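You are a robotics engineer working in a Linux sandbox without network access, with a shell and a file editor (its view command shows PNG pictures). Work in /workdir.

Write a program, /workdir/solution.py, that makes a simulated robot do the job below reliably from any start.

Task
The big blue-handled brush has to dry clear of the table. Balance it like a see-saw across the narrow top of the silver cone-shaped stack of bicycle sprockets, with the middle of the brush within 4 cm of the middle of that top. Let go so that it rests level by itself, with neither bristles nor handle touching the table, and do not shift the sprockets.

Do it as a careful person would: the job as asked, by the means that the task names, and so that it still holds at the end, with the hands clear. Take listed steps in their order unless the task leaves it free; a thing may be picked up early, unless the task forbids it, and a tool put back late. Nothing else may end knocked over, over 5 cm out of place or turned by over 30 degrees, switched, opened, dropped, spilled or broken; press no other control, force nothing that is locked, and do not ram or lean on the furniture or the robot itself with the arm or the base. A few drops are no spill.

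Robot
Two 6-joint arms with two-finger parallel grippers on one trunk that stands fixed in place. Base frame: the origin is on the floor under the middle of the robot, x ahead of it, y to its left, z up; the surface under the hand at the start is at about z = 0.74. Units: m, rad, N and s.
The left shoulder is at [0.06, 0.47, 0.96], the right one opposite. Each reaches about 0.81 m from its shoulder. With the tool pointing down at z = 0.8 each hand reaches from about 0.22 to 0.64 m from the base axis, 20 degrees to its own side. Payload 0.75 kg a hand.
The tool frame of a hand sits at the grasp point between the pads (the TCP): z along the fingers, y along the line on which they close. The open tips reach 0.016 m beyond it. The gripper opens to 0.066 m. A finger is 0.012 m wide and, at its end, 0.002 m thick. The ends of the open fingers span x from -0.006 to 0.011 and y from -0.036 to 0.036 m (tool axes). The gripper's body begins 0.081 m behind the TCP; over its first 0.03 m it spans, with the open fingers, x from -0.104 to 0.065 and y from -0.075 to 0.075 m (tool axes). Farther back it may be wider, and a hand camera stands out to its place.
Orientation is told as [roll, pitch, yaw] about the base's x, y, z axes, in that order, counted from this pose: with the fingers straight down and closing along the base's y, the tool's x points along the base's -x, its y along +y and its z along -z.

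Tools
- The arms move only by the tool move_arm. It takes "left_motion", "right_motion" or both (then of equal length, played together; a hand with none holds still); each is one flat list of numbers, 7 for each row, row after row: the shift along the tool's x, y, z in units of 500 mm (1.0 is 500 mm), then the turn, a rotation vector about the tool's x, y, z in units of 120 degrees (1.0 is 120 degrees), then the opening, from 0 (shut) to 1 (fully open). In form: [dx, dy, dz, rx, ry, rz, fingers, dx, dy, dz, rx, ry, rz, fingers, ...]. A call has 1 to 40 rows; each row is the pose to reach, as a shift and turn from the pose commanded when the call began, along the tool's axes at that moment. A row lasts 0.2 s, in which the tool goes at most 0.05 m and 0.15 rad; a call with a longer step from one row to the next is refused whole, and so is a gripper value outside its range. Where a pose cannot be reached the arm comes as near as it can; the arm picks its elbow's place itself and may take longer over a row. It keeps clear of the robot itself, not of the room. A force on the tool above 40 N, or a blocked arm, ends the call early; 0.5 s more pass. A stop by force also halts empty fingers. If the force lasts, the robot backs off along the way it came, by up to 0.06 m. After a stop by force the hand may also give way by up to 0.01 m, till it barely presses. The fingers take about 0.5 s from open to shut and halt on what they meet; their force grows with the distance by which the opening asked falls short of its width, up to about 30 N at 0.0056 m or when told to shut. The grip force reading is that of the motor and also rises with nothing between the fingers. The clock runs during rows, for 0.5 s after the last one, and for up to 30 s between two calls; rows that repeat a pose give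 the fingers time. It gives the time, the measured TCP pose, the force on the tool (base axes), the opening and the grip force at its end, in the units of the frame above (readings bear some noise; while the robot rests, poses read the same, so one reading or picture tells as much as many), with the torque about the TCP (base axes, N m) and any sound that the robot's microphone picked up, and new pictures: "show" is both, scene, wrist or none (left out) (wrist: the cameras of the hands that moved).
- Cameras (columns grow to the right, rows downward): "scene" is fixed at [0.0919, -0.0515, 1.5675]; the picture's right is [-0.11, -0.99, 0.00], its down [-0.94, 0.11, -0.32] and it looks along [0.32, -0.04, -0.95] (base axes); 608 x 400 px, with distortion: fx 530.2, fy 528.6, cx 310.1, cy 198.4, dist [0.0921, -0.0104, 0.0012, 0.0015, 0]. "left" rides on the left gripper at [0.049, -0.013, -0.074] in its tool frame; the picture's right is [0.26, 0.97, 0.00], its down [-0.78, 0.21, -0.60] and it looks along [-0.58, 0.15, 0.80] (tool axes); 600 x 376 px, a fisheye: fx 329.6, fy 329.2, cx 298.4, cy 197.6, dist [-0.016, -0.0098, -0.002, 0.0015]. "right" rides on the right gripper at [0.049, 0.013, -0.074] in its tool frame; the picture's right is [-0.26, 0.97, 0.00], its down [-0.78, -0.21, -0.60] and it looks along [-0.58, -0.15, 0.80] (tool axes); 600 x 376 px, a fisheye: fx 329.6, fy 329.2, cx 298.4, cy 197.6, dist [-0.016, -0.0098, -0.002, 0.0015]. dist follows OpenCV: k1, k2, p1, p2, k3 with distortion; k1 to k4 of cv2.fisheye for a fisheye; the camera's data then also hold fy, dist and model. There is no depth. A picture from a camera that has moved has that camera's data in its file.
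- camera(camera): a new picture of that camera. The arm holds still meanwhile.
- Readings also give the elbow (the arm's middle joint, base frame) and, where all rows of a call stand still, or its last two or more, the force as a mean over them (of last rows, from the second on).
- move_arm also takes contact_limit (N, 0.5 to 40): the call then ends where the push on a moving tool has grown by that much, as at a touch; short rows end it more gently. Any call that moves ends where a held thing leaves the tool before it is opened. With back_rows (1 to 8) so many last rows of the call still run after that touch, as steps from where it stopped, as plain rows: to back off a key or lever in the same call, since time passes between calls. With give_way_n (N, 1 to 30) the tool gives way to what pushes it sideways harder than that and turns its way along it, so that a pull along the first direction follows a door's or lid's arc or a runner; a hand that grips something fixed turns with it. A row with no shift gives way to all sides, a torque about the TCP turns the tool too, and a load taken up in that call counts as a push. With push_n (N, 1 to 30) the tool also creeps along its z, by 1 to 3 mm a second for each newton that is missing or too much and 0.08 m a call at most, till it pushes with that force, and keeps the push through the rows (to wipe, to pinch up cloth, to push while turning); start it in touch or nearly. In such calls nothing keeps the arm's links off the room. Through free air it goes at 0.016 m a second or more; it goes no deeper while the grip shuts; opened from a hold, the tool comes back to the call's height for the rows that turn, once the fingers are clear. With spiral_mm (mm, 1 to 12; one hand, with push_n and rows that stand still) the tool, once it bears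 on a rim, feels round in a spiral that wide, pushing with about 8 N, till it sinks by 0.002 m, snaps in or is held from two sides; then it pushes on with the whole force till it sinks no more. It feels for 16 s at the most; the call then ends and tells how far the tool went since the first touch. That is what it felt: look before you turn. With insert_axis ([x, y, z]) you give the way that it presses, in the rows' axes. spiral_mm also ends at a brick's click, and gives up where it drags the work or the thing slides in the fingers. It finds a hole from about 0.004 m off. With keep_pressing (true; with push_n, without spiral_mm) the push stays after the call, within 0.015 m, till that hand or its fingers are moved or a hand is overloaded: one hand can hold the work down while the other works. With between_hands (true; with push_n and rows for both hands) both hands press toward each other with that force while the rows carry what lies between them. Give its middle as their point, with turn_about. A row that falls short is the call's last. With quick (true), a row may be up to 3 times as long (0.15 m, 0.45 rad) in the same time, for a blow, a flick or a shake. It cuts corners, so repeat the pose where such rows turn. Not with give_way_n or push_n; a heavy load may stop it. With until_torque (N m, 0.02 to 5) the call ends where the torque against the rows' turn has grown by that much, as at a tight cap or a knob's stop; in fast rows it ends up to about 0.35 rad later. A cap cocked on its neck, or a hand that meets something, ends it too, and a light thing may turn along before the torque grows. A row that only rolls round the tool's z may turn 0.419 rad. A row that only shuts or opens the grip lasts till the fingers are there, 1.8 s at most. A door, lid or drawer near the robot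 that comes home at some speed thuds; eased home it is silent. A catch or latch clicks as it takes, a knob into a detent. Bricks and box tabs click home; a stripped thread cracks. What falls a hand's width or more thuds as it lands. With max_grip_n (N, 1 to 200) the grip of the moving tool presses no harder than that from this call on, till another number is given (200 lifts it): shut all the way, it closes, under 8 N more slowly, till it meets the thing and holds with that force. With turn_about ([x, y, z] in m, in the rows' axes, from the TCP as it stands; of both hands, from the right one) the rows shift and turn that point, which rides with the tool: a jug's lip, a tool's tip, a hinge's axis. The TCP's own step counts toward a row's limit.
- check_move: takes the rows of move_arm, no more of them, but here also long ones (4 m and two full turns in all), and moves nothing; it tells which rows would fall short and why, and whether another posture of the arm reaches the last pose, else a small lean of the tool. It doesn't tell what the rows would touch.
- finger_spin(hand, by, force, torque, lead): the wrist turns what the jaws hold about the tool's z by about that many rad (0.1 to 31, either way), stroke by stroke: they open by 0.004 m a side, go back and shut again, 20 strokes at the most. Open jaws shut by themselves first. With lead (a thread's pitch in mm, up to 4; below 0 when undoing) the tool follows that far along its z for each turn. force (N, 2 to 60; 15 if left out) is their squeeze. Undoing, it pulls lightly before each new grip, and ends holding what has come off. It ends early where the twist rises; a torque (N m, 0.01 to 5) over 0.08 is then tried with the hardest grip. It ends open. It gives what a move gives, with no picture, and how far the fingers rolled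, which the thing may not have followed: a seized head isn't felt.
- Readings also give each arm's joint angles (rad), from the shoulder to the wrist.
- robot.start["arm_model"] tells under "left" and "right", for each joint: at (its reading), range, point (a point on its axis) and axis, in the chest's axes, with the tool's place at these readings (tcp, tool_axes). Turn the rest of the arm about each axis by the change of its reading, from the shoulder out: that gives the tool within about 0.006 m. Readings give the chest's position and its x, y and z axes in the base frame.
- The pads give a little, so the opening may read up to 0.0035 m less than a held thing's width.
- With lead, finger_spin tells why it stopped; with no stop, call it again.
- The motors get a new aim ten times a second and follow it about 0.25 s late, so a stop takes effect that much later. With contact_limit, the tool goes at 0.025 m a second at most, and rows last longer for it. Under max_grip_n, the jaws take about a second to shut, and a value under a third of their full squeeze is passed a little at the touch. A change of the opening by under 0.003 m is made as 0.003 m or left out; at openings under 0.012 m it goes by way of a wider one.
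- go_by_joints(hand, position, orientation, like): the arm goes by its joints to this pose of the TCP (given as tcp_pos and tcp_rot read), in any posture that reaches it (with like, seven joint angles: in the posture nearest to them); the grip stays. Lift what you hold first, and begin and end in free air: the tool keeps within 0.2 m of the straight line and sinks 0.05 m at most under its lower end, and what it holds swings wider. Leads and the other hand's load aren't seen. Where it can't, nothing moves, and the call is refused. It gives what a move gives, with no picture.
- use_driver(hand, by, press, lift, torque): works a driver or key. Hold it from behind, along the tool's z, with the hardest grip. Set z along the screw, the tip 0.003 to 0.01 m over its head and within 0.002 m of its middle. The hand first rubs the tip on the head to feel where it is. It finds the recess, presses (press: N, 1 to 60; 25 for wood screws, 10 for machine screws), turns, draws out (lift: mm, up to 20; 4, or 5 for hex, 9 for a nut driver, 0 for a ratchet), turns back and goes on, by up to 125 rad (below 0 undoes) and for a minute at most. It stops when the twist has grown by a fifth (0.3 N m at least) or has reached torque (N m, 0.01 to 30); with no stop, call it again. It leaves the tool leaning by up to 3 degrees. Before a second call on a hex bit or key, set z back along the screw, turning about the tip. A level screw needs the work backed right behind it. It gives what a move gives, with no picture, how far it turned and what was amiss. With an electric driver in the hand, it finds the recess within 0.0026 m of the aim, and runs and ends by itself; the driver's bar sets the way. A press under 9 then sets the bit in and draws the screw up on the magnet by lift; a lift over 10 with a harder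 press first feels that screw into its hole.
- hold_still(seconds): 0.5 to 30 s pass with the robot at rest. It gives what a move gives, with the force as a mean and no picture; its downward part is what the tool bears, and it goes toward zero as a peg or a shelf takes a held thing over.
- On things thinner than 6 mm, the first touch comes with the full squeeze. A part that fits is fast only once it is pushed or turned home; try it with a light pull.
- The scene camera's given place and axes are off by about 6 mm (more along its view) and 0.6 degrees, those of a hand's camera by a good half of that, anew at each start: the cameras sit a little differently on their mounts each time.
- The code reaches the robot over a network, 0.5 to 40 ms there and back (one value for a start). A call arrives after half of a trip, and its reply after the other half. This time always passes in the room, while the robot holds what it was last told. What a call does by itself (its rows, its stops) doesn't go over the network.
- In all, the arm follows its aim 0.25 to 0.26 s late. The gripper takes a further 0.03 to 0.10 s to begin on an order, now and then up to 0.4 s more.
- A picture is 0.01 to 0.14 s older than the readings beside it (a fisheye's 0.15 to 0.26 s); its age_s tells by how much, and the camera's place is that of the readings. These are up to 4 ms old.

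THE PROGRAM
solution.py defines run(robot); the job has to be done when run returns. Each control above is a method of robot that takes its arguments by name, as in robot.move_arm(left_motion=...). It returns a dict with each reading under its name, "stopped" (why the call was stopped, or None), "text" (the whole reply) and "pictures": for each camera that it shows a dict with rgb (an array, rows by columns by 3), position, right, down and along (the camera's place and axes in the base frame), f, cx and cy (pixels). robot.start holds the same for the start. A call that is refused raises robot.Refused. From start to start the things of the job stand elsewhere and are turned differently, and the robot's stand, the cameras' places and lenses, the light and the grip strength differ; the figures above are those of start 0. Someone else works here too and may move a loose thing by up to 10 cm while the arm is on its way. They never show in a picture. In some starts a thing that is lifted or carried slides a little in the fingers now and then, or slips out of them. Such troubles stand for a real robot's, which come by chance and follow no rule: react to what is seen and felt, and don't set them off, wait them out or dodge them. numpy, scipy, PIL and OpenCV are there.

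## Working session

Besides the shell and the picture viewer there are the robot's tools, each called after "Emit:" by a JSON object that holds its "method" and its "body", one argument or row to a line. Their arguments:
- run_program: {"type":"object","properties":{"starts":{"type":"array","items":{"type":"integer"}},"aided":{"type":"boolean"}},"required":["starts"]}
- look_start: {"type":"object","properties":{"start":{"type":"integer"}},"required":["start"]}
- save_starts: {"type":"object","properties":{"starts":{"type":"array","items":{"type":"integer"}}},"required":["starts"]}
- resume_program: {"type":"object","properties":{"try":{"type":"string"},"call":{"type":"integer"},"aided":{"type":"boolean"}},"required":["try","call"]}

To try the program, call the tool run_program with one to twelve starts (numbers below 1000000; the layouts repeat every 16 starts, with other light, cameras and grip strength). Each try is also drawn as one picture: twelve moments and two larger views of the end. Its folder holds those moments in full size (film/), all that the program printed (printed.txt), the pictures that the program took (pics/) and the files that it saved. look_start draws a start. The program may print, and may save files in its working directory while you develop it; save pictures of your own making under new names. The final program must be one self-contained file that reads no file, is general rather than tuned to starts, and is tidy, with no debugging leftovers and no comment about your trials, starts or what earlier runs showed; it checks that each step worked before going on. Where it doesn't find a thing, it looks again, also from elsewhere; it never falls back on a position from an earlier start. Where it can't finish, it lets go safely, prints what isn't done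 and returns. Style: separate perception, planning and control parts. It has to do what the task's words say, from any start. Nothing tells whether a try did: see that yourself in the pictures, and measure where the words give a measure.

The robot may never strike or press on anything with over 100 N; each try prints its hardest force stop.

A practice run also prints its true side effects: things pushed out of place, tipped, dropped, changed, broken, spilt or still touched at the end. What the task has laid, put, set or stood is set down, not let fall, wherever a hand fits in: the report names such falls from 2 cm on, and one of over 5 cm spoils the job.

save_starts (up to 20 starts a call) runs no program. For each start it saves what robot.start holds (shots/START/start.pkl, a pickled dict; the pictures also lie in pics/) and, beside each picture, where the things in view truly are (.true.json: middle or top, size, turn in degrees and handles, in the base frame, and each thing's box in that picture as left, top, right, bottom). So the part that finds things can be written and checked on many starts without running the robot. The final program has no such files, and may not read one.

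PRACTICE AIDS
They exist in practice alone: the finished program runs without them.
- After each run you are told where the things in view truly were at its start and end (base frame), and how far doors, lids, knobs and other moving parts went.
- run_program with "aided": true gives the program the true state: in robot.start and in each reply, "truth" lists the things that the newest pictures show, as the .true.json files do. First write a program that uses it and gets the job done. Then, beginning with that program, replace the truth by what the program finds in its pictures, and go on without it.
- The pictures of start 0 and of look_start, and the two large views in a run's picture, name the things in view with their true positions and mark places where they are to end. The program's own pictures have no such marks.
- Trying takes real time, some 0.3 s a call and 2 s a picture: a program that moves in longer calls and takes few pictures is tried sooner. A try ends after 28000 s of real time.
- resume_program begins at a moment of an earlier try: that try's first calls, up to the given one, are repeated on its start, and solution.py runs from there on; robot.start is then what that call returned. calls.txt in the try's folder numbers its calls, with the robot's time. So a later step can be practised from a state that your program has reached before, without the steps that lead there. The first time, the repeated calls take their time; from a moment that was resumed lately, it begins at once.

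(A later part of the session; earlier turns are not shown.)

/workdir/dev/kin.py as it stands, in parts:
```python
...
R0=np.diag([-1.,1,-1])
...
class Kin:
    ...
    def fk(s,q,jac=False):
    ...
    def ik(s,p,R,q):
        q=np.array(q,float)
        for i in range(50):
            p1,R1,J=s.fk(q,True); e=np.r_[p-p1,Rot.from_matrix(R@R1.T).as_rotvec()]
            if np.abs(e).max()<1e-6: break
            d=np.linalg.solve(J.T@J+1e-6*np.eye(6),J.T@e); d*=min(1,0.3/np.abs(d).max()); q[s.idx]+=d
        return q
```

View /tmp/a.png

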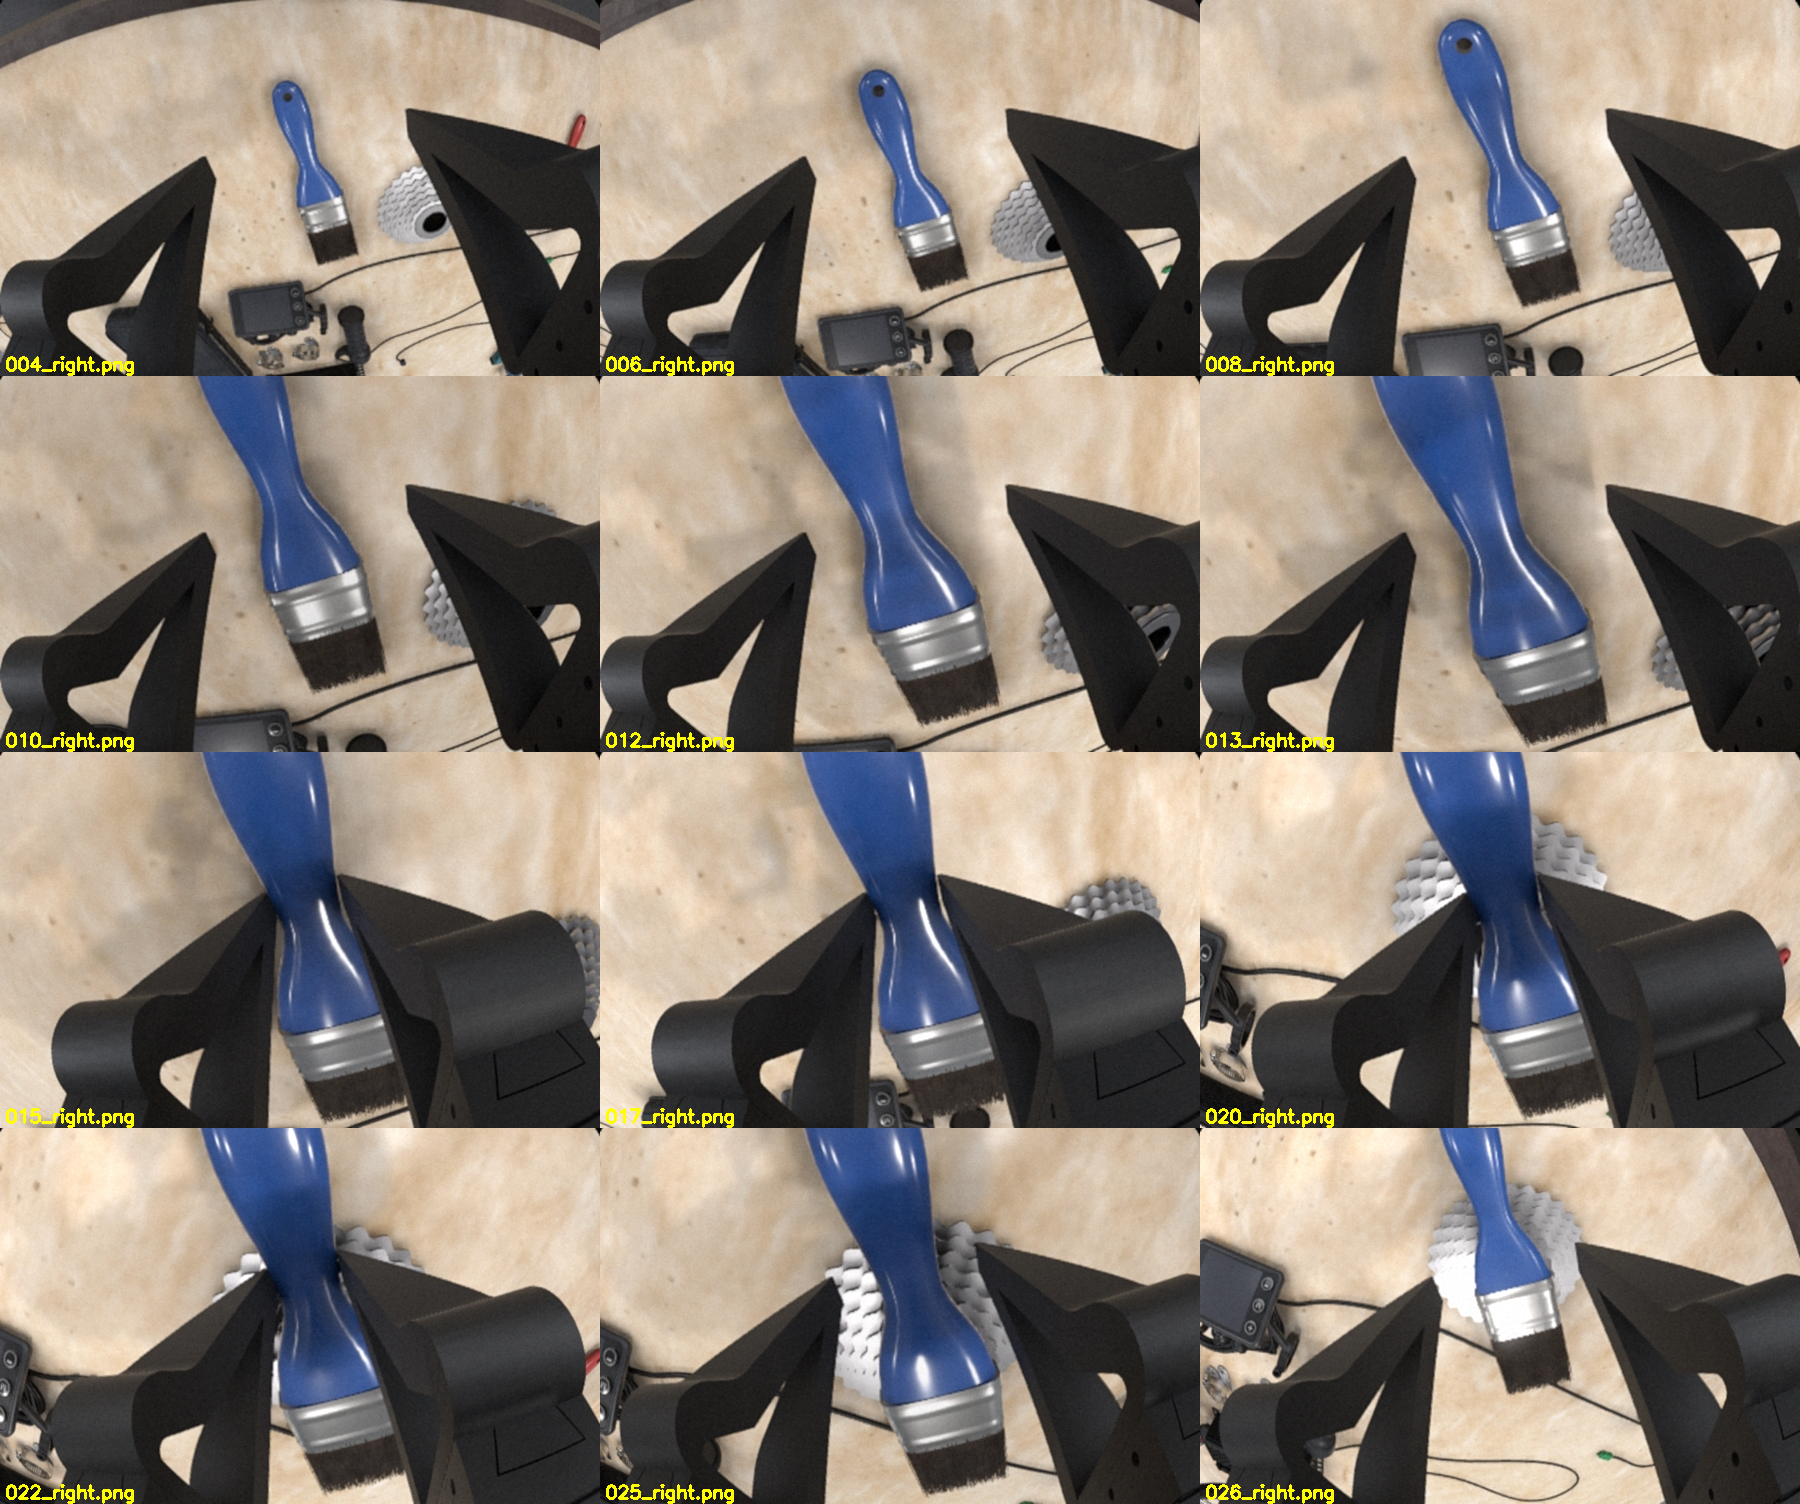

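```bash
cd /workdir; python - <<'E'
import pickle,json
L=pickle.load(open('/workdir/runs/002_start0/log.pkl','rb'))
r=L[6][2]
for t in r['truth']: print(t)
print(r['pictures']['right'].keys())
for t in json.load(open('shots/0/pics/000_right.true.json'))['things']: print(t)
E
```

```text
{'name': 'degreasing brush', 'centre': [0.385, -0.129, 0.748], 'size': [0.22, 0.051, 0.017], 'yaw': 14.0, 'tilt': 0, 'foot_top_z': [0.74, 0.757], 'handles': [[0.323, -0.145, 0.748]]}
{'name': 'freewheel', 'centre': [0.425, 0.001, 0.757], 'size': [0.049, 0.049, 0.034], 'yaw': -92.0, 'tilt': 0, 'foot_top_z': [0.74, 0.774]}
{'name': 'freewheel sprockets', 'centre': [0.425, 0.001, 0.752], 'moves': 'turns', 'axis': [0.0, 0.0, 1.0], 'pivot': [0.425, 0.001, 0.74], 'now': 0.0, 'shut_open': [0.0, 360.0]}
{'name': 'grease brush', 'centre': [0.38, 0.22, 0.746], 'size': [0.165, 0.038, 0.012], 'yaw': -10.0, 'tilt': 0, 'foot_top_z': [0.74, 0.753], 'handles': [[0.333, 0.228, 0.746]]}
{'name': 'minus key', 'centre': [0.54, -0.158, 0.757], 'handles': [[0.539, -0.158, 0.759]], 'moves': 'slides', 'axis': [0.72, 0.1, -0.69], 'now': -0.0, 'shut_open': [0.0, 0.002]}
{'name': 'power key', 'centre': [0.553, -0.156, 0.771], 'handles': [[0.552, -0.156, 0.772]], 'moves': 'slides', 'axis': [0.72, 0.1, -0.69], 'now': -0.0, 'shut_open': [0.0, 0.002]}
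{'name': 'plus key', 'centre': [0.566, -0.154, 0.785], 'handles': [[0.565, -0.154, 0.786]], 'moves': 'slides', 'axis': [0.72, 0.1, -0.69], 'now': -0.0, 'shut_open': [0.0, 0.002]}
{'name': 'handlebar display', 'centre': [0.583, -0.181, 0.767], 'size': [0.138, 0.106, 0.055], 'yaw': -90.0, 'tilt': 1, 'foot_top_z': [0.739, 0.796]}
{'name': 'display lead', 'centre': [0.573, -0.061, 0.752], 'corners': [[0.621, -0.232, 0.78], [0.558, 0.44, 0.742], [0.523, 0.442, 0.742], [0.571, -0.233, 0.749]], 'top_z': 0.786}
{'name': 'display plug', 'centre': [0.575, 0.296, 0.744], 'size': [0.012, 0.008, 0.027], 'yaw': 180.0, 'tilt': 90, 'foot_top_z': [0.74, 0.748]}
{'name': 'zip slider', 'centre': [0.608, -0.287, 0.765], 'handles': [[0.607, -0.284, 0.758]], 'moves': 'slides', 'axis': [0.98, 0.21, 0.0], 'now': 0.0, 'shut_open': [0.0, 0.197]}
{'name': 'throttle grip', 'centre': [0.654, -0.069, 0.76], 'handles': [[0.658, -0.068, 0.76]], 'moves': 'turns', 'axis': [0.98, 0.21, 0.0], 'pivot': [0.727, -0.053, 0.761], 'now': -0.0, 'shut_open': [0.0, 65.0]}
dict_keys(['position', 'right', 'down', 'along', 'f', 'cx', 'cy', 'fy', 'dist', 'model', 'age_s', 'rgb'])
{'name': 'degreasing brush', 'centre': [0.385, -0.129, 0.748], 'size': [0.22, 0.051, 0.017], 'yaw': 14.0, 'tilt': 0, 'foot_top_z': [0.74, 0.757], 'handles': [[0.323, -0.145, 0.748]], 'box': [291, -47, 412, 157]}
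{'name': 'freewheel', 'centre': [0.425, 0.001, 0.757], 'size': [0.049, 0.049, 0.034], 'yaw': -92.0, 'tilt': 0, 'foot_top_z': [0.74, 0.774], 'box': [463, 50, 509, 104]}
{'name': 'freewheel sprockets', 'centre': [0.425, 0.001, 0.752], 'moves': 'turns', 'axis': [0.0, 0.0, 1.0], 'pivot': [0.425, 0.001, 0.74], 'now': 0.0, 'shut_open': [0.0, 360.0], 'box': [416, 8, 522, 126]}
{'name': 'grease brush', 'centre': [0.38, 0.22, 0.746], 'size': [0.165, 0.038, 0.012], 'yaw': -10.0, 'tilt': 0, 'foot_top_z': [0.74, 0.753], 'handles': [[0.333, 0.228, 0.746]], 'box': [524, -64, 634, 104]}
{'name': 'plus key', 'centre': [0.566, -0.154, 0.785], 'handles': [[0.565, -0.154, 0.786]], 'moves': 'slides', 'axis': [0.72, 0.1, -0.69], 'now': -0.0, 'shut_open': [0.0, 0.002], 'box': [366, 222, 378, 232]}
{'name': 'power key', 'centre': [0.553, -0.156, 0.771], 'handles': [[0.552, -0.156, 0.772]], 'moves': 'slides', 'axis': [0.72, 0.1, -0.69], 'now': -0.0, 'shut_open': [0.0, 0.002], 'box': [361, 206, 372, 218]}
{'name': 'display lead', 'centre': [0.573, -0.061, 0.752], 'corners': [[0.621, -0.232, 0.78], [0.558, 0.44, 0.742], [0.523, 0.442, 0.742], [0.571, -0.233, 0.749]], 'top_z': 0.786, 'box': [305, 27, 650, 275]}
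{'name': 'minus key', 'centre': [0.54, -0.158, 0.757], 'handles': [[0.539, -0.158, 0.759]], 'moves': 'slides', 'axis': [0.72, 0.1, -0.69], 'now': -0.0, 'shut_open': [0.0, 0.002], 'box': [355, 192, 365, 202]}
{'name': 'handlebar display', 'centre': [0.583, -0.181, 0.767], 'size': [0.138, 0.106, 0.055], 'yaw': -90.0, 'tilt': 1, 'foot_top_z': [0.739, 0.796], 'box': [285, 183, 405, 277]}
{'name': 'display plug', 'centre': [0.575, 0.296, 0.744], 'size': [0.012, 0.008, 0.027], 'yaw': 180.0, 'tilt': 90, 'foot_top_z': [0.74, 0.748], 'box': [598, 133, 611, 146]}
{'name': 'throttle grip', 'centre': [0.654, -0.069, 0.76], 'handles': [[0.658, -0.068, 0.76]], 'moves': 'turns', 'axis': [0.98, 0.21, 0.0], 'pivot': [0.727, -0.053, 0.761], 'now': -0.0, 'shut_open': [0.0, 65.0], 'box': [409, 210, 454, 283]}
{'name': 'zip slider', 'centre': [0.608, -0.287, 0.765], 'handles': [[0.607, -0.284, 0.758]], 'moves': 'slides', 'axis': [0.98, 0.21, 0.0], 'now': 0.0, 'shut_open': [0.0, 0.197], 'box': [266, 254, 275, 274]}
{'name': 'throttle lead', 'centre': [0.714, 0.152, 0.744], 'corners': [[0.828, 0.052, 0.744], [0.722, 0.333, 0.742], [0.637, 0.303, 0.742], [0.737, -0.093, 0.761]], 'top_z': 0.768, 'box': [417, 230, 547, 291]}
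{'name': 'twist throttle', 'centre': [0.73, -0.065, 0.761], 'size': [0.064, 0.023, 0.041], 'yaw': -78.0, 'tilt': 0, 'foot_top_z': [0.74, 0.781], 'box': [414, 265, 455, 292]}
{'name': 'left clamp screw', 'centre': [0.713, -0.165, 0.75], 'moves': 'turns', 'axis': [0.99, -0.1, -0.01], 'pivot': [0.724, -0.166, 0.75], 'now': 0.0, 'shut_open': [0.0, 360.0]}
{'name': 'hose clamp', 'centre': [0.719, -0.146, 0.75], 'size': [0.049, 0.026, 0.012], 'yaw': -90.0, 'tilt': 0, 'foot_top_z': [0.744, 0.756], 'box': [367, 274, 399, 296]}
```

```bash
cd /workdir; cat > dev/cam.py <<'E'
import numpy as np, cv2
class Cam:
    def __init__(s,p):
        s.pos=np.array(p['position'],float); A=np.array([p['right'],p['down'],p['along']],float).T
        u,_,vt=np.linalg.svd(A); s.R=u@vt
        s.f=np.array([p['f'],p.get('fy',p['f'])]); s.c=np.array([p['cx'],p['cy']]); s.d=np.array(p['dist']); s.fish=p['model']=='fisheye'; s.rgb=p['rgb']
    def proj(s,P):
        X=(np.asarray(P)-s.pos)@s.R; k=s.d
        if s.fish:
            r=np.hypot(X[...,0],X[...,1]); th=np.arctan2(r,X[...,2]); t2=th*th
            xy=X[...,:2]*(th*(1+t2*(k[0]+t2*(k[1]+t2*(k[2]+t2*k[3]))))/np.maximum(r,1e-9))[...,None]
        else:
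            x=X[...,0]/X[...,2];y=X[...,1]/X[...,2];r2=x*x+y*y;g=1+r2*(k[0]+r2*(k[1]+r2*k[4]))
            xy=np.stack([x*g+2*k[2]*x*y+k[3]*(r2+2*x*x),y*g+k[2]*(r2+2*y*y)+2*k[3]*x*y],-1)
        return xy*s.f+s.c
E
python - <<'E'
import sys; sys.path.insert(0,'/workdir/dev')
from cam import *; from kin import *
import pickle,json
from scipy.optimize import least_squares
np.set_printoptions(precision=1,suppress=True,linewidth=200)
for i in range(16):
  d=pickle.load(open(f'/workdir/shots/{i}/start.pkl','rb'))
  for c in ['scene','right']:
    T=json.load(open(f'/workdir/shots/{i}/pics/000_{c}.true.json'))['things']
    P=[];U=[]
    for t in T:
        if 'box' in t:
            b=t['box']
            if (max(b[2]-b[0],b[3]-b[1])<35 or t['name']=='freewheel') and b[0]>0 and b[1]>0 and b[2]<600 and b[3]<376: P.append(t['centre']);U.append([(b[0]+b[2])/2,(b[1]+b[3])/2])
    if len(P)<4: continue
    cam=Cam(d['pictures'][c]); R=cam.R.copy();p=cam.pos.copy()
    piv=np.array(d['right_tcp_pos']) if c=='right' else p
    def f(x):
        Q=Rot.from_rotvec(x[3:]).as_matrix();cam.R=Q@R;cam.pos=piv+Q@(p-piv)+x[:3]
        return np.r_[(cam.proj(np.array(P))-U).ravel(),x[:3]/0.01,x[3:]/0.1]
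    e0=f(np.zeros(6))[:-6].reshape(-1,2)
    s=least_squares(f,np.zeros(6),loss='soft_l1')
    print(i,c,len(P),'px',e0.mean(0),s.x[:3]*1000,np.degrees(s.x[3:]),np.abs(s.fun[:-6]).mean().round(2))
E
```

```text
0 scene 6 px [ 2.9 -4.5] [7.6 4.2 4.9] [-1.1  0.2  0.7] 0.82
0 right 6 px [15.6 -6.9] [-4.3  8.7  2.4] [2.5 0.7 0.3] 0.38
1 scene 8 px [-2.2  4.8] [ 2.9  5.2 -5.5] [-0.   0.2  0.5] 0.84
1 right 6 px [-2.4 -3.8] [  3.1 -10.5   5.1] [0.4 1.9 1.3] 1.53
2 scene 8 px [-2.1 -0. ] [-11.5   2.2   2.4] [ 0.3 -0.5 -0.1] 0.56
3 scene 5 px [9.3 4.1] [-2.1  0.1  2.7] [-0.3  1.3  0.2] 0.65
3 right 5 px [-3.2 -7.7] [-0.5  6.4 -0.6] [-0.1  1.9 -2.1] 0.18
4 scene 6 px [1.7 1.4] [-2.4 -0.5 -3.8] [-0.  -0.5  0. ] 0.33
4 right 4 px [-9.5  9.2] [ 6.4 -0.9 -2.8] [-4.1 -2.2  0.4] 0.29
5 scene 4 px [ 3.6 -1.7] [-1.7  2.8 -7. ] [ 0.4 -0.1  0.3] 0.23
5 right 4 px [-9.  22.6] [ 25.2 -30.5  -6.5] [ 0.2 -3.9  4.9] 0.44
6 scene 5 px [-1.6 -2. ] [-1.4 -1.4 -0.7] [0.1 0.1 0.3] 0.34
6 right 5 px [13.4 -1.4] [13.1 14.2 -9.9] [-0.8 -0.2  1. ] 0.5
7 right 4 px [-3.6 12.4] [-3.   2.8  2.4] [ 0.9 -3.  -3.6] 0.39
8 right 4 px [17.7 -4.7] [-5.4  6.2  2.5] [-0.1  0.6  4.5] 0.2
9 scene 8 px [3.6 1.4] [21.3 -0.3  5.5] [-0.7  1.1  0.6] 0.85
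10 scene 5 px [ 5.8 -1.6] [-5.   0.7 11.7] [-1.3  0.1  1.1] 0.27
10 right 4 px [-14.3 -10.1] [ 2.2 -7.  -1.6] [-2.9  2.   1. ] 0.79
11 scene 9 px [1.7 0.5] [-3.7  2.8  0.8] [-0.1 -0.  -0.3] 0.59
12 scene 5 px [-2.  6.] [-3.5 -1.2  4.9] [-0.5  0.5  1.3] 0.22
12 right 6 px [ 10.8 -11.6] [  6.5 -10.7   1.3] [-0.4  0.1  6.8] 1.28
13 scene 9 px [2.3 1.1] [ 2.1  2.1 -1.3] [-0.2  0.4  0. ] 0.48
13 right 6 px [27.   3.8] [-1.6  5.7 -1.6] [ 5.5 -1.5  0.1] 1.03
14 scene 4 px [-5.   3.4] [-1.4 -0.8  3.1] [0.1 0.5 0.7] 0.37
14 right 5 px [-0.1 -3. ] [-1.6  3.4 -1. ] [-3.4  0.3  3.4] 0.45
15 scene 5 px [ 5.  -1.1] [-1.2 -1.6  1.1] [-0.8 -0.7  0.9] 0.27
15 right 4 px [25.6 19.2] [-120.4    1.5  -16.2] [  9.1  -8.5 -12.3] 1.48
```

```bash
cd /workdir; cat > dev/e2.py <<'E'
def run(robot):
    rng=np.random.default_rng(0); st=robot.start; out=[]
    K={h:Kin(st,h) for h in ['left','right']}; S={'left':1,'right':-1}
    cmd={}; qc={}
    print(robot.check_move(right_motion=[0,0,0,0,0,0,1])['text'])
    try:
      for rho in [0.33,0.45,0.55]:
        for h in K:
            a=-S[h]*np.radians(25)
            p=np.array([0.06+rho*np.cos(a),S[h]*0.47+rho*np.sin(a),0.9])
            r=robot.go_by_joints(hand=h,position=list(p),orientation=[0,0,0]); cmd[h]=(p,R0.copy())
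            qc[h]=K[h].ik(p,R0,r[h+'_joint angles'])
            print(r['text'] if rho==0.33 else '')
        q0={h:qc[h].copy() for h in K}
        out.append((rho,0,{h:qc[h].copy() for h in K},r))
        for i in range(45):
            args={}
            mode=i//15
            for h in K:
                q=qc[h].copy()
                if mode==0: q[K[h].idx]=q0[h][K[h].idx]+np.radians(rng.uniform(-3,3,6))
                elif mode==1:
                    q[K[h].idx]=q0[h][K[h].idx]+np.radians(-2.5+0.35*(i-15))
                else: q[K[h].idx]=q0[h][K[h].idx]+np.radians(2.4-0.35*(i-30))
                p,R=K[h].fk(q); p0,Rc=cmd[h]; d=Rc.T@(p-p0); rv=Rot.from_matrix(Rc.T@R).as_rotvec()
                n=5 if mode==0 or i==15 else 1; rows=[]
                for k in range(1,n+1): rows+=list(d*k/n/0.5)+list(rv*k/n/np.radians(120))+[1]
                args[h+'_motion']=[float(x) for x in rows]; cmd[h]=(p,R); qc[h]=q
            r=robot.move_arm(**args)
            if r['stopped']: print(r['stopped'])
            out.append((rho,mode,{h:qc[h].copy() for h in K},r))
            if i in (3,4,29):
                r=robot.hold_still(seconds=2); out.append((rho,9,{h:qc[h].copy() for h in K},r))
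    finally: pickle.dump((st,out),open('log.pkl','wb'))
E
(echo "import pickle"; cat dev/kin.py dev/e2.py) > solution.py
```

```text
(no output)
```

Emit:
{"method": "run_program", "body": {
  "starts": [0,3,20]
}}

```text
start 0: the program ran to its end; ended at 175 s after 151 calls; force stops 0; side effects: none; picture: runs/003_start0/film.png
truly, at the start (base frame, m): degreasing brush middle [0.385, -0.129, 0.748], turned 14.0 degrees; freewheel middle [0.425, 0.001, 0.757], turned -92.0 degrees; freewheel sprockets middle [0.425, 0.001, 0.752], turned to 0.0 degrees (shut 0.0, open 360.0); grease brush middle [0.38, 0.22, 0.746], turned -10.0 degrees; plus key middle [0.566, -0.154, 0.785], slid to -0.0 (shut 0.0, open 0.002); power key middle [0.553, -0.156, 0.771], slid to -0.0 (shut 0.0, open 0.002); display lead middle [0.573, -0.061, 0.752]; minus key middle [0.54, -0.158, 0.757], slid to -0.0 (shut 0.0, open 0.002); handlebar display middle [0.583, -0.181, 0.767], turned -90.0 degrees; display plug middle [0.575, 0.296, 0.744], turned 180.0 degrees; throttle grip middle [0.654, -0.069, 0.76], turned to -0.0 degrees (shut 0.0, open 65.0); zip slider middle [0.608, -0.287, 0.765], slid to 0.0 (shut 0.0, open 0.197); throttle lead middle [0.714, 0.152, 0.744]; twist throttle middle [0.73, -0.065, 0.761], turned -78.0 degrees; left clamp screw middle [0.713, -0.165, 0.75], turned to 0.0 degrees (shut 0.0, open 360.0); hose clamp middle [0.719, -0.146, 0.75], turned -90.0 degrees
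truly, at the end (base frame, m): degreasing brush middle [0.385, -0.129, 0.748], turned 14.0 degrees; freewheel middle [0.425, 0.001, 0.757], turned -92.0 degrees; zip slider middle [0.608, -0.287, 0.765], slid to 0.0 (shut 0.0, open 0.197); handlebar display middle [0.583, -0.181, 0.767], turned -90.0 degrees; plus key middle [0.566, -0.154, 0.785], slid to -0.0 (shut 0.0, open 0.002); display plug middle [0.575, 0.296, 0.744], turned 180.0 degrees; power key middle [0.553, -0.156, 0.771], slid to -0.0 (shut 0.0, open 0.002); minus key middle [0.54, -0.158, 0.757], slid to -0.0 (shut 0.0, open 0.002); case lid middle [0.718, -0.362, 0.78], turned to -0.0 degrees (shut 0.0, open 170.0); left clamp screw middle [0.713, -0.165, 0.75], turned to 0.0 degrees (shut 0.0, open 360.0); right clamp screw middle [0.742, -0.23, 0.75], turned to -0.0 degrees (shut 0.0, open 360.0); hose clamp middle [0.749, -0.211, 0.75], turned -90.0 degrees; throttle lead middle [0.714, 0.152, 0.744]; zip case middle [0.718, -0.362, 0.754], turned -78.0 degrees; hose clamp middle [0.719, -0.146, 0.75], turned -90.0 degrees; axle plate middle [0.751, -0.217, 0.742], turned -90.0 degrees
truly, parts that move: freewheel sprockets turns from 0 (shut) to 360 (open) degrees: 0 at the start, 0 to 0 on the way, 0 at the end; plus key slides from 0 (shut) to 2 (open) mm: -0 at the start, -0 to -0 on the way, -0 at the end; power key slides from 0 (shut) to 2 (open) mm: -0 at the start, -0 to -0 on the way, -0 at the end; minus key slides from 0 (shut) to 2 (open) mm: -0 at the start, -0 to -0 on the way, -0 at the end; throttle grip turns from 0 (shut) to 65 (open) degrees: -0 at the start, -0 to -0 on the way, -0 at the end; zip slider slides from 0 (shut) to 197 (open) mm: 0 at the start, 0 to 0 on the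 way, 0 at the end; left clamp screw turns from 0 (shut) to 360 (open) degrees: 0 at the start, 0 to 0 on the way, 0 at the end; case lid turns from 0 (shut) to 170 (open) degrees: -0 at the start, -0 to -0 on the way, -0 at the end
every row is in reach
t: 2.0
left_tcp_pos: [0.357, 0.3305, 0.8894]
left_tcp_rot: [0.014, 0.032, -0.003]
left_force: [13.2, -8.0, -1.7]
left_torque: [0.19, 0.36, -0.02]
left_gripper_width: 0.0661
left_grasp_force: 0.0
left_joint angles: [0.438, 0.084, 0.0, 2.068, 0.002, 1.025, 0.433]
left_elbow: [0.137, 0.4341, 1.254]
right_tcp_pos: [0.3664, -0.2014, 0.9811]
right_tcp_rot: [-0.007, 0.005, 0.002]
right_force: [3.8, 4.5, 2.1]
right_torque: [-0.21, 0.27, 0.01]
right_gripper_width: 0.0661
right_grasp_force: 0.1
right_joint angles: [0.721, 0.192, 0.0, 1.587, 0.0, 1.372, 0.717]
right_elbow: [0.147, -0.394, 1.2428]
chest position: [-0.0, 0.0001, 0.96]
chest axes: [[1.0, 0.0, 0.0], [0.0, 1.0, 0.0], [0.0, 0.0, 1.0]]
t: 3.3
left_tcp_pos: [0.3567, 0.3309, 0.8892]
left_tcp_rot: [0.014, 0.032, -0.003]
left_force: [12.3, -7.0, -3.7]
left_torque: [0.2, 0.33, -0.01]
left_gripper_width: 0.0661
left_grasp_force: 0.1
left_joint angles: [0.438, 0.084, 0.0, 2.07, 0.002, 1.025, 0.433]
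left_elbow: [0.1362, 0.4341, 1.2539]
right_tcp_pos: [0.3563, -0.3302, 0.8889]
right_tcp_rot: [-0.015, 0.03, 0.002]
right_force: [12.5, 6.5, -3.0]
right_torque: [-0.21, 0.32, 0.0]
right_gripper_width: 0.0661
right_grasp_force: 0.2
right_joint angles: [0.442, 0.084, 0.0, 2.07, -0.002, 1.023, 0.44]
right_elbow: [0.1361, -0.4341, 1.254]
chest position: [-0.0, 0.0001, 0.96]
chest axes: [[1.0, 0.0, 0.0], [0.0, 1.0, 0.0], [0.0, 0.0, 1.0]]

start 3: the program ran to its end; ended at 166 s after 151 calls; force stops 0; side effects: none; picture: runs/003_start3/film.png
truly, at the start (base frame, m): degreasing brush middle [0.359, -0.263, 0.748], turned -28.0 degrees; freewheel middle [0.345, 0.18, 0.757], turned -11.0 degrees; freewheel sprockets middle [0.345, 0.18, 0.752], turned to 0.0 degrees (shut 0.0, open 360.0); plus key middle [0.566, -0.104, 0.785], slid to -0.0 (shut 0.0, open 0.002); power key middle [0.553, -0.106, 0.771], slid to -0.0 (shut 0.0, open 0.002); grease brush middle [0.38, 0.27, 0.746], turned -10.0 degrees; minus key middle [0.54, -0.108, 0.757], slid to -0.0 (shut 0.0, open 0.002); handlebar display middle [0.583, -0.131, 0.767], turned -90.0 degrees; zip slider middle [0.608, -0.237, 0.765], slid to 0.0 (shut 0.0, open 0.197); display lead middle [0.573, -0.011, 0.752]; throttle grip middle [0.654, -0.019, 0.76], turned to -0.0 degrees (shut 0.0, open 65.0); display plug middle [0.575, 0.346, 0.744], turned 180.0 degrees; case lid middle [0.718, -0.312, 0.78], turned to -0.0 degrees (shut 0.0, open 170.0); hose clamp middle [0.719, -0.096, 0.75], turned -90.0 degrees
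truly, at the end (base frame, m): degreasing brush middle [0.359, -0.263, 0.748], turned -28.0 degrees; freewheel middle [0.345, 0.18, 0.757], turned -11.0 degrees; zip slider middle [0.608, -0.237, 0.765], slid to 0.0 (shut 0.0, open 0.197); display plug middle [0.575, 0.346, 0.744], turned 180.0 degrees; handlebar display middle [0.583, -0.131, 0.767], turned -90.0 degrees; case lid middle [0.718, -0.312, 0.78], turned to -0.0 degrees (shut 0.0, open 170.0); plus key middle [0.566, -0.104, 0.785], slid to -0.0 (shut 0.0, open 0.002); power key middle [0.553, -0.106, 0.771], slid to -0.0 (shut 0.0, open 0.002); throttle lead middle [0.714, 0.202, 0.744]; zip case middle [0.718, -0.312, 0.754], turned -78.0 degrees; minus key middle [0.54, -0.108, 0.757], slid to -0.0 (shut 0.0, open 0.002); right clamp screw middle [0.742, -0.18, 0.75], turned to -0.0 degrees (shut 0.0, open 360.0); hose clamp middle [0.749, -0.161, 0.75], turned -90.0 degrees; axle plate middle [0.751, -0.167, 0.742], turned -90.0 degrees; grease brush middle [0.38, 0.27, 0.746], turned -10.0 degrees; torque arm middle [0.752, -0.15, 0.742], turned -90.0 degrees
truly, parts that move: freewheel sprockets turns from 0 (shut) to 360 (open) degrees: 0 at the start, 0 to 0 on the way, 0 at the end; plus key slides from 0 (shut) to 2 (open) mm: -0 at the start, -0 to -0 on the way, -0 at the end; power key slides from 0 (shut) to 2 (open) mm: -0 at the start, -0 to -0 on the way, -0 at the end; minus key slides from 0 (shut) to 2 (open) mm: -0 at the start, -0 to -0 on the way, -0 at the end; zip slider slides from 0 (shut) to 197 (open) mm: 0 at the start, 0 to 0 on the way, 0 at the end; throttle grip turns from 0 (shut) to 65 (open) degrees: -0 at the start, -0 to -0 on the way, -0 at the end; case lid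 turns from 0 (shut) to 170 (open) degrees: -0 at the start, -0 to -0 on the way, -0 at the end; right clamp screw turns from 0 (shut) to 360 (open) degrees: -0 at the start, -0 to -0 on the way, -0 at the end
every row is in reach
t: 1.7
left_tcp_pos: [0.3573, 0.3298, 0.8895]
left_tcp_rot: [0.016, 0.033, 0.0]
left_force: [13.9, -8.2, -2.0]
left_torque: [0.06, 0.3, 0.07]
left_gripper_width: 0.0659
left_grasp_force: 0.1
left_joint angles: [0.442, 0.087, 0.0, 2.065, 0.0, 1.026, 0.442]
left_elbow: [0.1371, 0.4341, 1.254]
right_tcp_pos: [0.3765, -0.1821, 1.0166]
right_tcp_rot: [-0.007, 0.01, 0.0]
right_force: [-4.4, -3.5, -3.0]
right_torque: [0.08, -0.26, -0.02]
right_gripper_width: 0.0659
right_grasp_force: 0.0
right_joint angles: [0.738, 0.246, 0.0, 1.391, 0.002, 1.517, 0.737]
right_elbow: [0.157, -0.382, 1.2361]
chest position: [-0.0002, 0.0001, 0.9599]
chest axes: [[1.0, 0.0, 0.0], [0.0, 1.0, 0.0], [0.0, 0.0, 1.0]]
t: 3.1
left_tcp_pos: [0.357, 0.3303, 0.8893]
left_tcp_rot: [0.016, 0.033, 0.002]
left_force: [12.9, -7.3, -2.5]
left_torque: [0.13, 0.33, 0.03]
left_gripper_width: 0.0659
left_grasp_force: 0.1
left_joint angles: [0.44, 0.086, 0.0, 2.068, 0.0, 1.026, 0.44]
left_elbow: [0.1371, 0.4341, 1.254]
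right_tcp_pos: [0.3571, -0.3301, 0.8899]
right_tcp_rot: [-0.014, 0.031, 0.0]
right_force: [13.5, 7.6, -2.2]
right_torque: [-0.09, 0.3, -0.01]
right_gripper_width: 0.0659
right_grasp_force: 0.0
right_joint angles: [0.44, 0.084, 0.0, 2.066, 0.002, 1.028, 0.438]
right_elbow: [0.1359, -0.4341, 1.2542]
chest position: [-0.0002, 0.0001, 0.9599]
chest axes: [[1.0, 0.0, 0.0], [0.0, 1.0, 0.0], [0.0, 0.0, 1.0]]

start 20: the program ran to its end; ended at 168 s after 151 calls; force stops 0; side effects: none; picture: runs/003_start20/film.png
truly, at the start (base frame, m): degreasing brush middle [0.414, -0.235, 0.748], turned -48.0 degrees; freewheel middle [0.445, 0.073, 0.757], turned 119.0 degrees; freewheel sprockets middle [0.445, 0.073, 0.752], turned to 0.0 degrees (shut 0.0, open 360.0); grease brush middle [0.43, 0.22, 0.746], turned -10.0 degrees; plus key middle [0.616, -0.154, 0.785], slid to -0.0 (shut 0.0, open 0.002); zip slider middle [0.658, -0.287, 0.765], slid to 0.0 (shut 0.0, open 0.197); handlebar display middle [0.633, -0.181, 0.767], turned -90.0 degrees; power key middle [0.603, -0.156, 0.771], slid to -0.0 (shut 0.0, open 0.002); minus key middle [0.59, -0.157, 0.757], slid to -0.0 (shut 0.0, open 0.002); display lead middle [0.623, -0.061, 0.752]; case lid middle [0.768, -0.362, 0.78], turned to -0.0 degrees (shut 0.0, open 170.0); zip case middle [0.768, -0.362, 0.754], turned -78.0 degrees; display plug middle [0.625, 0.296, 0.744], turned 180.0 degrees
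truly, at the end (base frame, m): degreasing brush middle [0.414, -0.235, 0.748], turned -48.0 degrees; freewheel middle [0.445, 0.073, 0.757], turned 119.0 degrees; handlebar display middle [0.633, -0.181, 0.767], turned -90.0 degrees; zip slider middle [0.658, -0.287, 0.765], slid to 0.0 (shut 0.0, open 0.197); plus key middle [0.616, -0.154, 0.785], slid to -0.0 (shut 0.0, open 0.002); power key middle [0.603, -0.156, 0.771], slid to -0.0 (shut 0.0, open 0.002); display plug middle [0.625, 0.296, 0.744], turned 180.0 degrees; minus key middle [0.59, -0.157, 0.757], slid to -0.0 (shut 0.0, open 0.002); grease brush middle [0.43, 0.22, 0.746], turned -10.0 degrees; case lid middle [0.768, -0.362, 0.78], turned to -0.0 degrees (shut 0.0, open 170.0); display lead middle [0.623, -0.061, 0.752]; zip case middle [0.768, -0.362, 0.754], turned -78.0 degrees; hose clamp middle [0.769, -0.146, 0.75], turned -90.0 degrees; throttle lead middle [0.764, 0.153, 0.744]; hose clamp middle [0.799, -0.211, 0.75], turned -90.0 degrees; throttle grip middle [0.704, -0.069, 0.76], turned to -0.0 degrees (shut 0.0, open 65.0)
truly, parts that move: freewheel sprockets turns from 0 (shut) to 360 (open) degrees: 0 at the start, 0 to 0 on the way, 0 at the end; plus key slides from 0 (shut) to 2 (open) mm: -0 at the start, -0 to -0 on the way, -0 at the end; zip slider slides from 0 (shut) to 197 (open) mm: 0 at the start, 0 to 0 on the way, 0 at the end; power key slides from 0 (shut) to 2 (open) mm: -0 at the start, -0 to -0 on the way, -0 at the end; minus key slides from 0 (shut) to 2 (open) mm: -0 at the start, -0 to -0 on the way, -0 at the end; case lid turns from 0 (shut) to 170 (open) degrees: -0 at the start, -0 to -0 on the way, -0 at the end; throttle grip turns from 0 (shut) to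 65 (open) degrees: -0 at the start, -0 to -0 on the way, -0 at the end
every row is in reach
t: 1.9
left_tcp_pos: [0.357, 0.3304, 0.8905]
left_tcp_rot: [0.014, 0.032, 0.0]
left_force: [12.6, -6.1, -1.7]
left_torque: [0.19, 0.35, 0.04]
left_gripper_width: 0.066
left_grasp_force: 0.0
left_joint angles: [0.44, 0.082, 0.0, 2.066, 0.002, 1.028, 0.438]
left_elbow: [0.1361, 0.4341, 1.254]
right_tcp_pos: [0.4424, -0.3149, 1.0359]
right_tcp_rot: [0.0, 0.01, 0.003]
right_force: [6.6, 2.1, 4.6]
right_torque: [-0.19, 0.39, -0.01]
right_gripper_width: 0.066
right_grasp_force: 0.1
right_joint angles: [0.384, 0.188, 0.0, 1.408, 0.003, 1.557, 0.38]
right_elbow: [0.1662, -0.4268, 1.244]
chest position: [-0.0, -0.0, 0.96]
chest axes: [[1.0, 0.0, 0.0], [0.0, 1.0, 0.0], [0.0, 0.0, 1.0]]
t: 3.4
left_tcp_pos: [0.3569, 0.3309, 0.8901]
left_tcp_rot: [0.014, 0.032, 0.0]
left_force: [11.5, -6.0, -2.0]
left_torque: [0.19, 0.37, 0.01]
left_gripper_width: 0.066
left_grasp_force: 0.1
left_joint angles: [0.438, 0.082, 0.0, 2.068, 0.002, 1.026, 0.436]
left_elbow: [0.1361, 0.4341, 1.254]
right_tcp_pos: [0.358, -0.3321, 0.8902]
right_tcp_rot: [-0.014, 0.03, 0.003]
right_force: [15.9, 5.0, -2.5]
right_torque: [-0.19, 0.36, 0.08]
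right_gripper_width: 0.066
right_grasp_force: 0.0
right_joint angles: [0.433, 0.082, 0.0, 2.068, 0.002, 1.025, 0.428]
right_elbow: [0.1361, -0.435, 1.2539]
chest position: [-0.0, -0.0, 0.96]
chest axes: [[1.0, 0.0, 0.0], [0.0, 1.0, 0.0], [0.0, 0.0, 1.0]]
```

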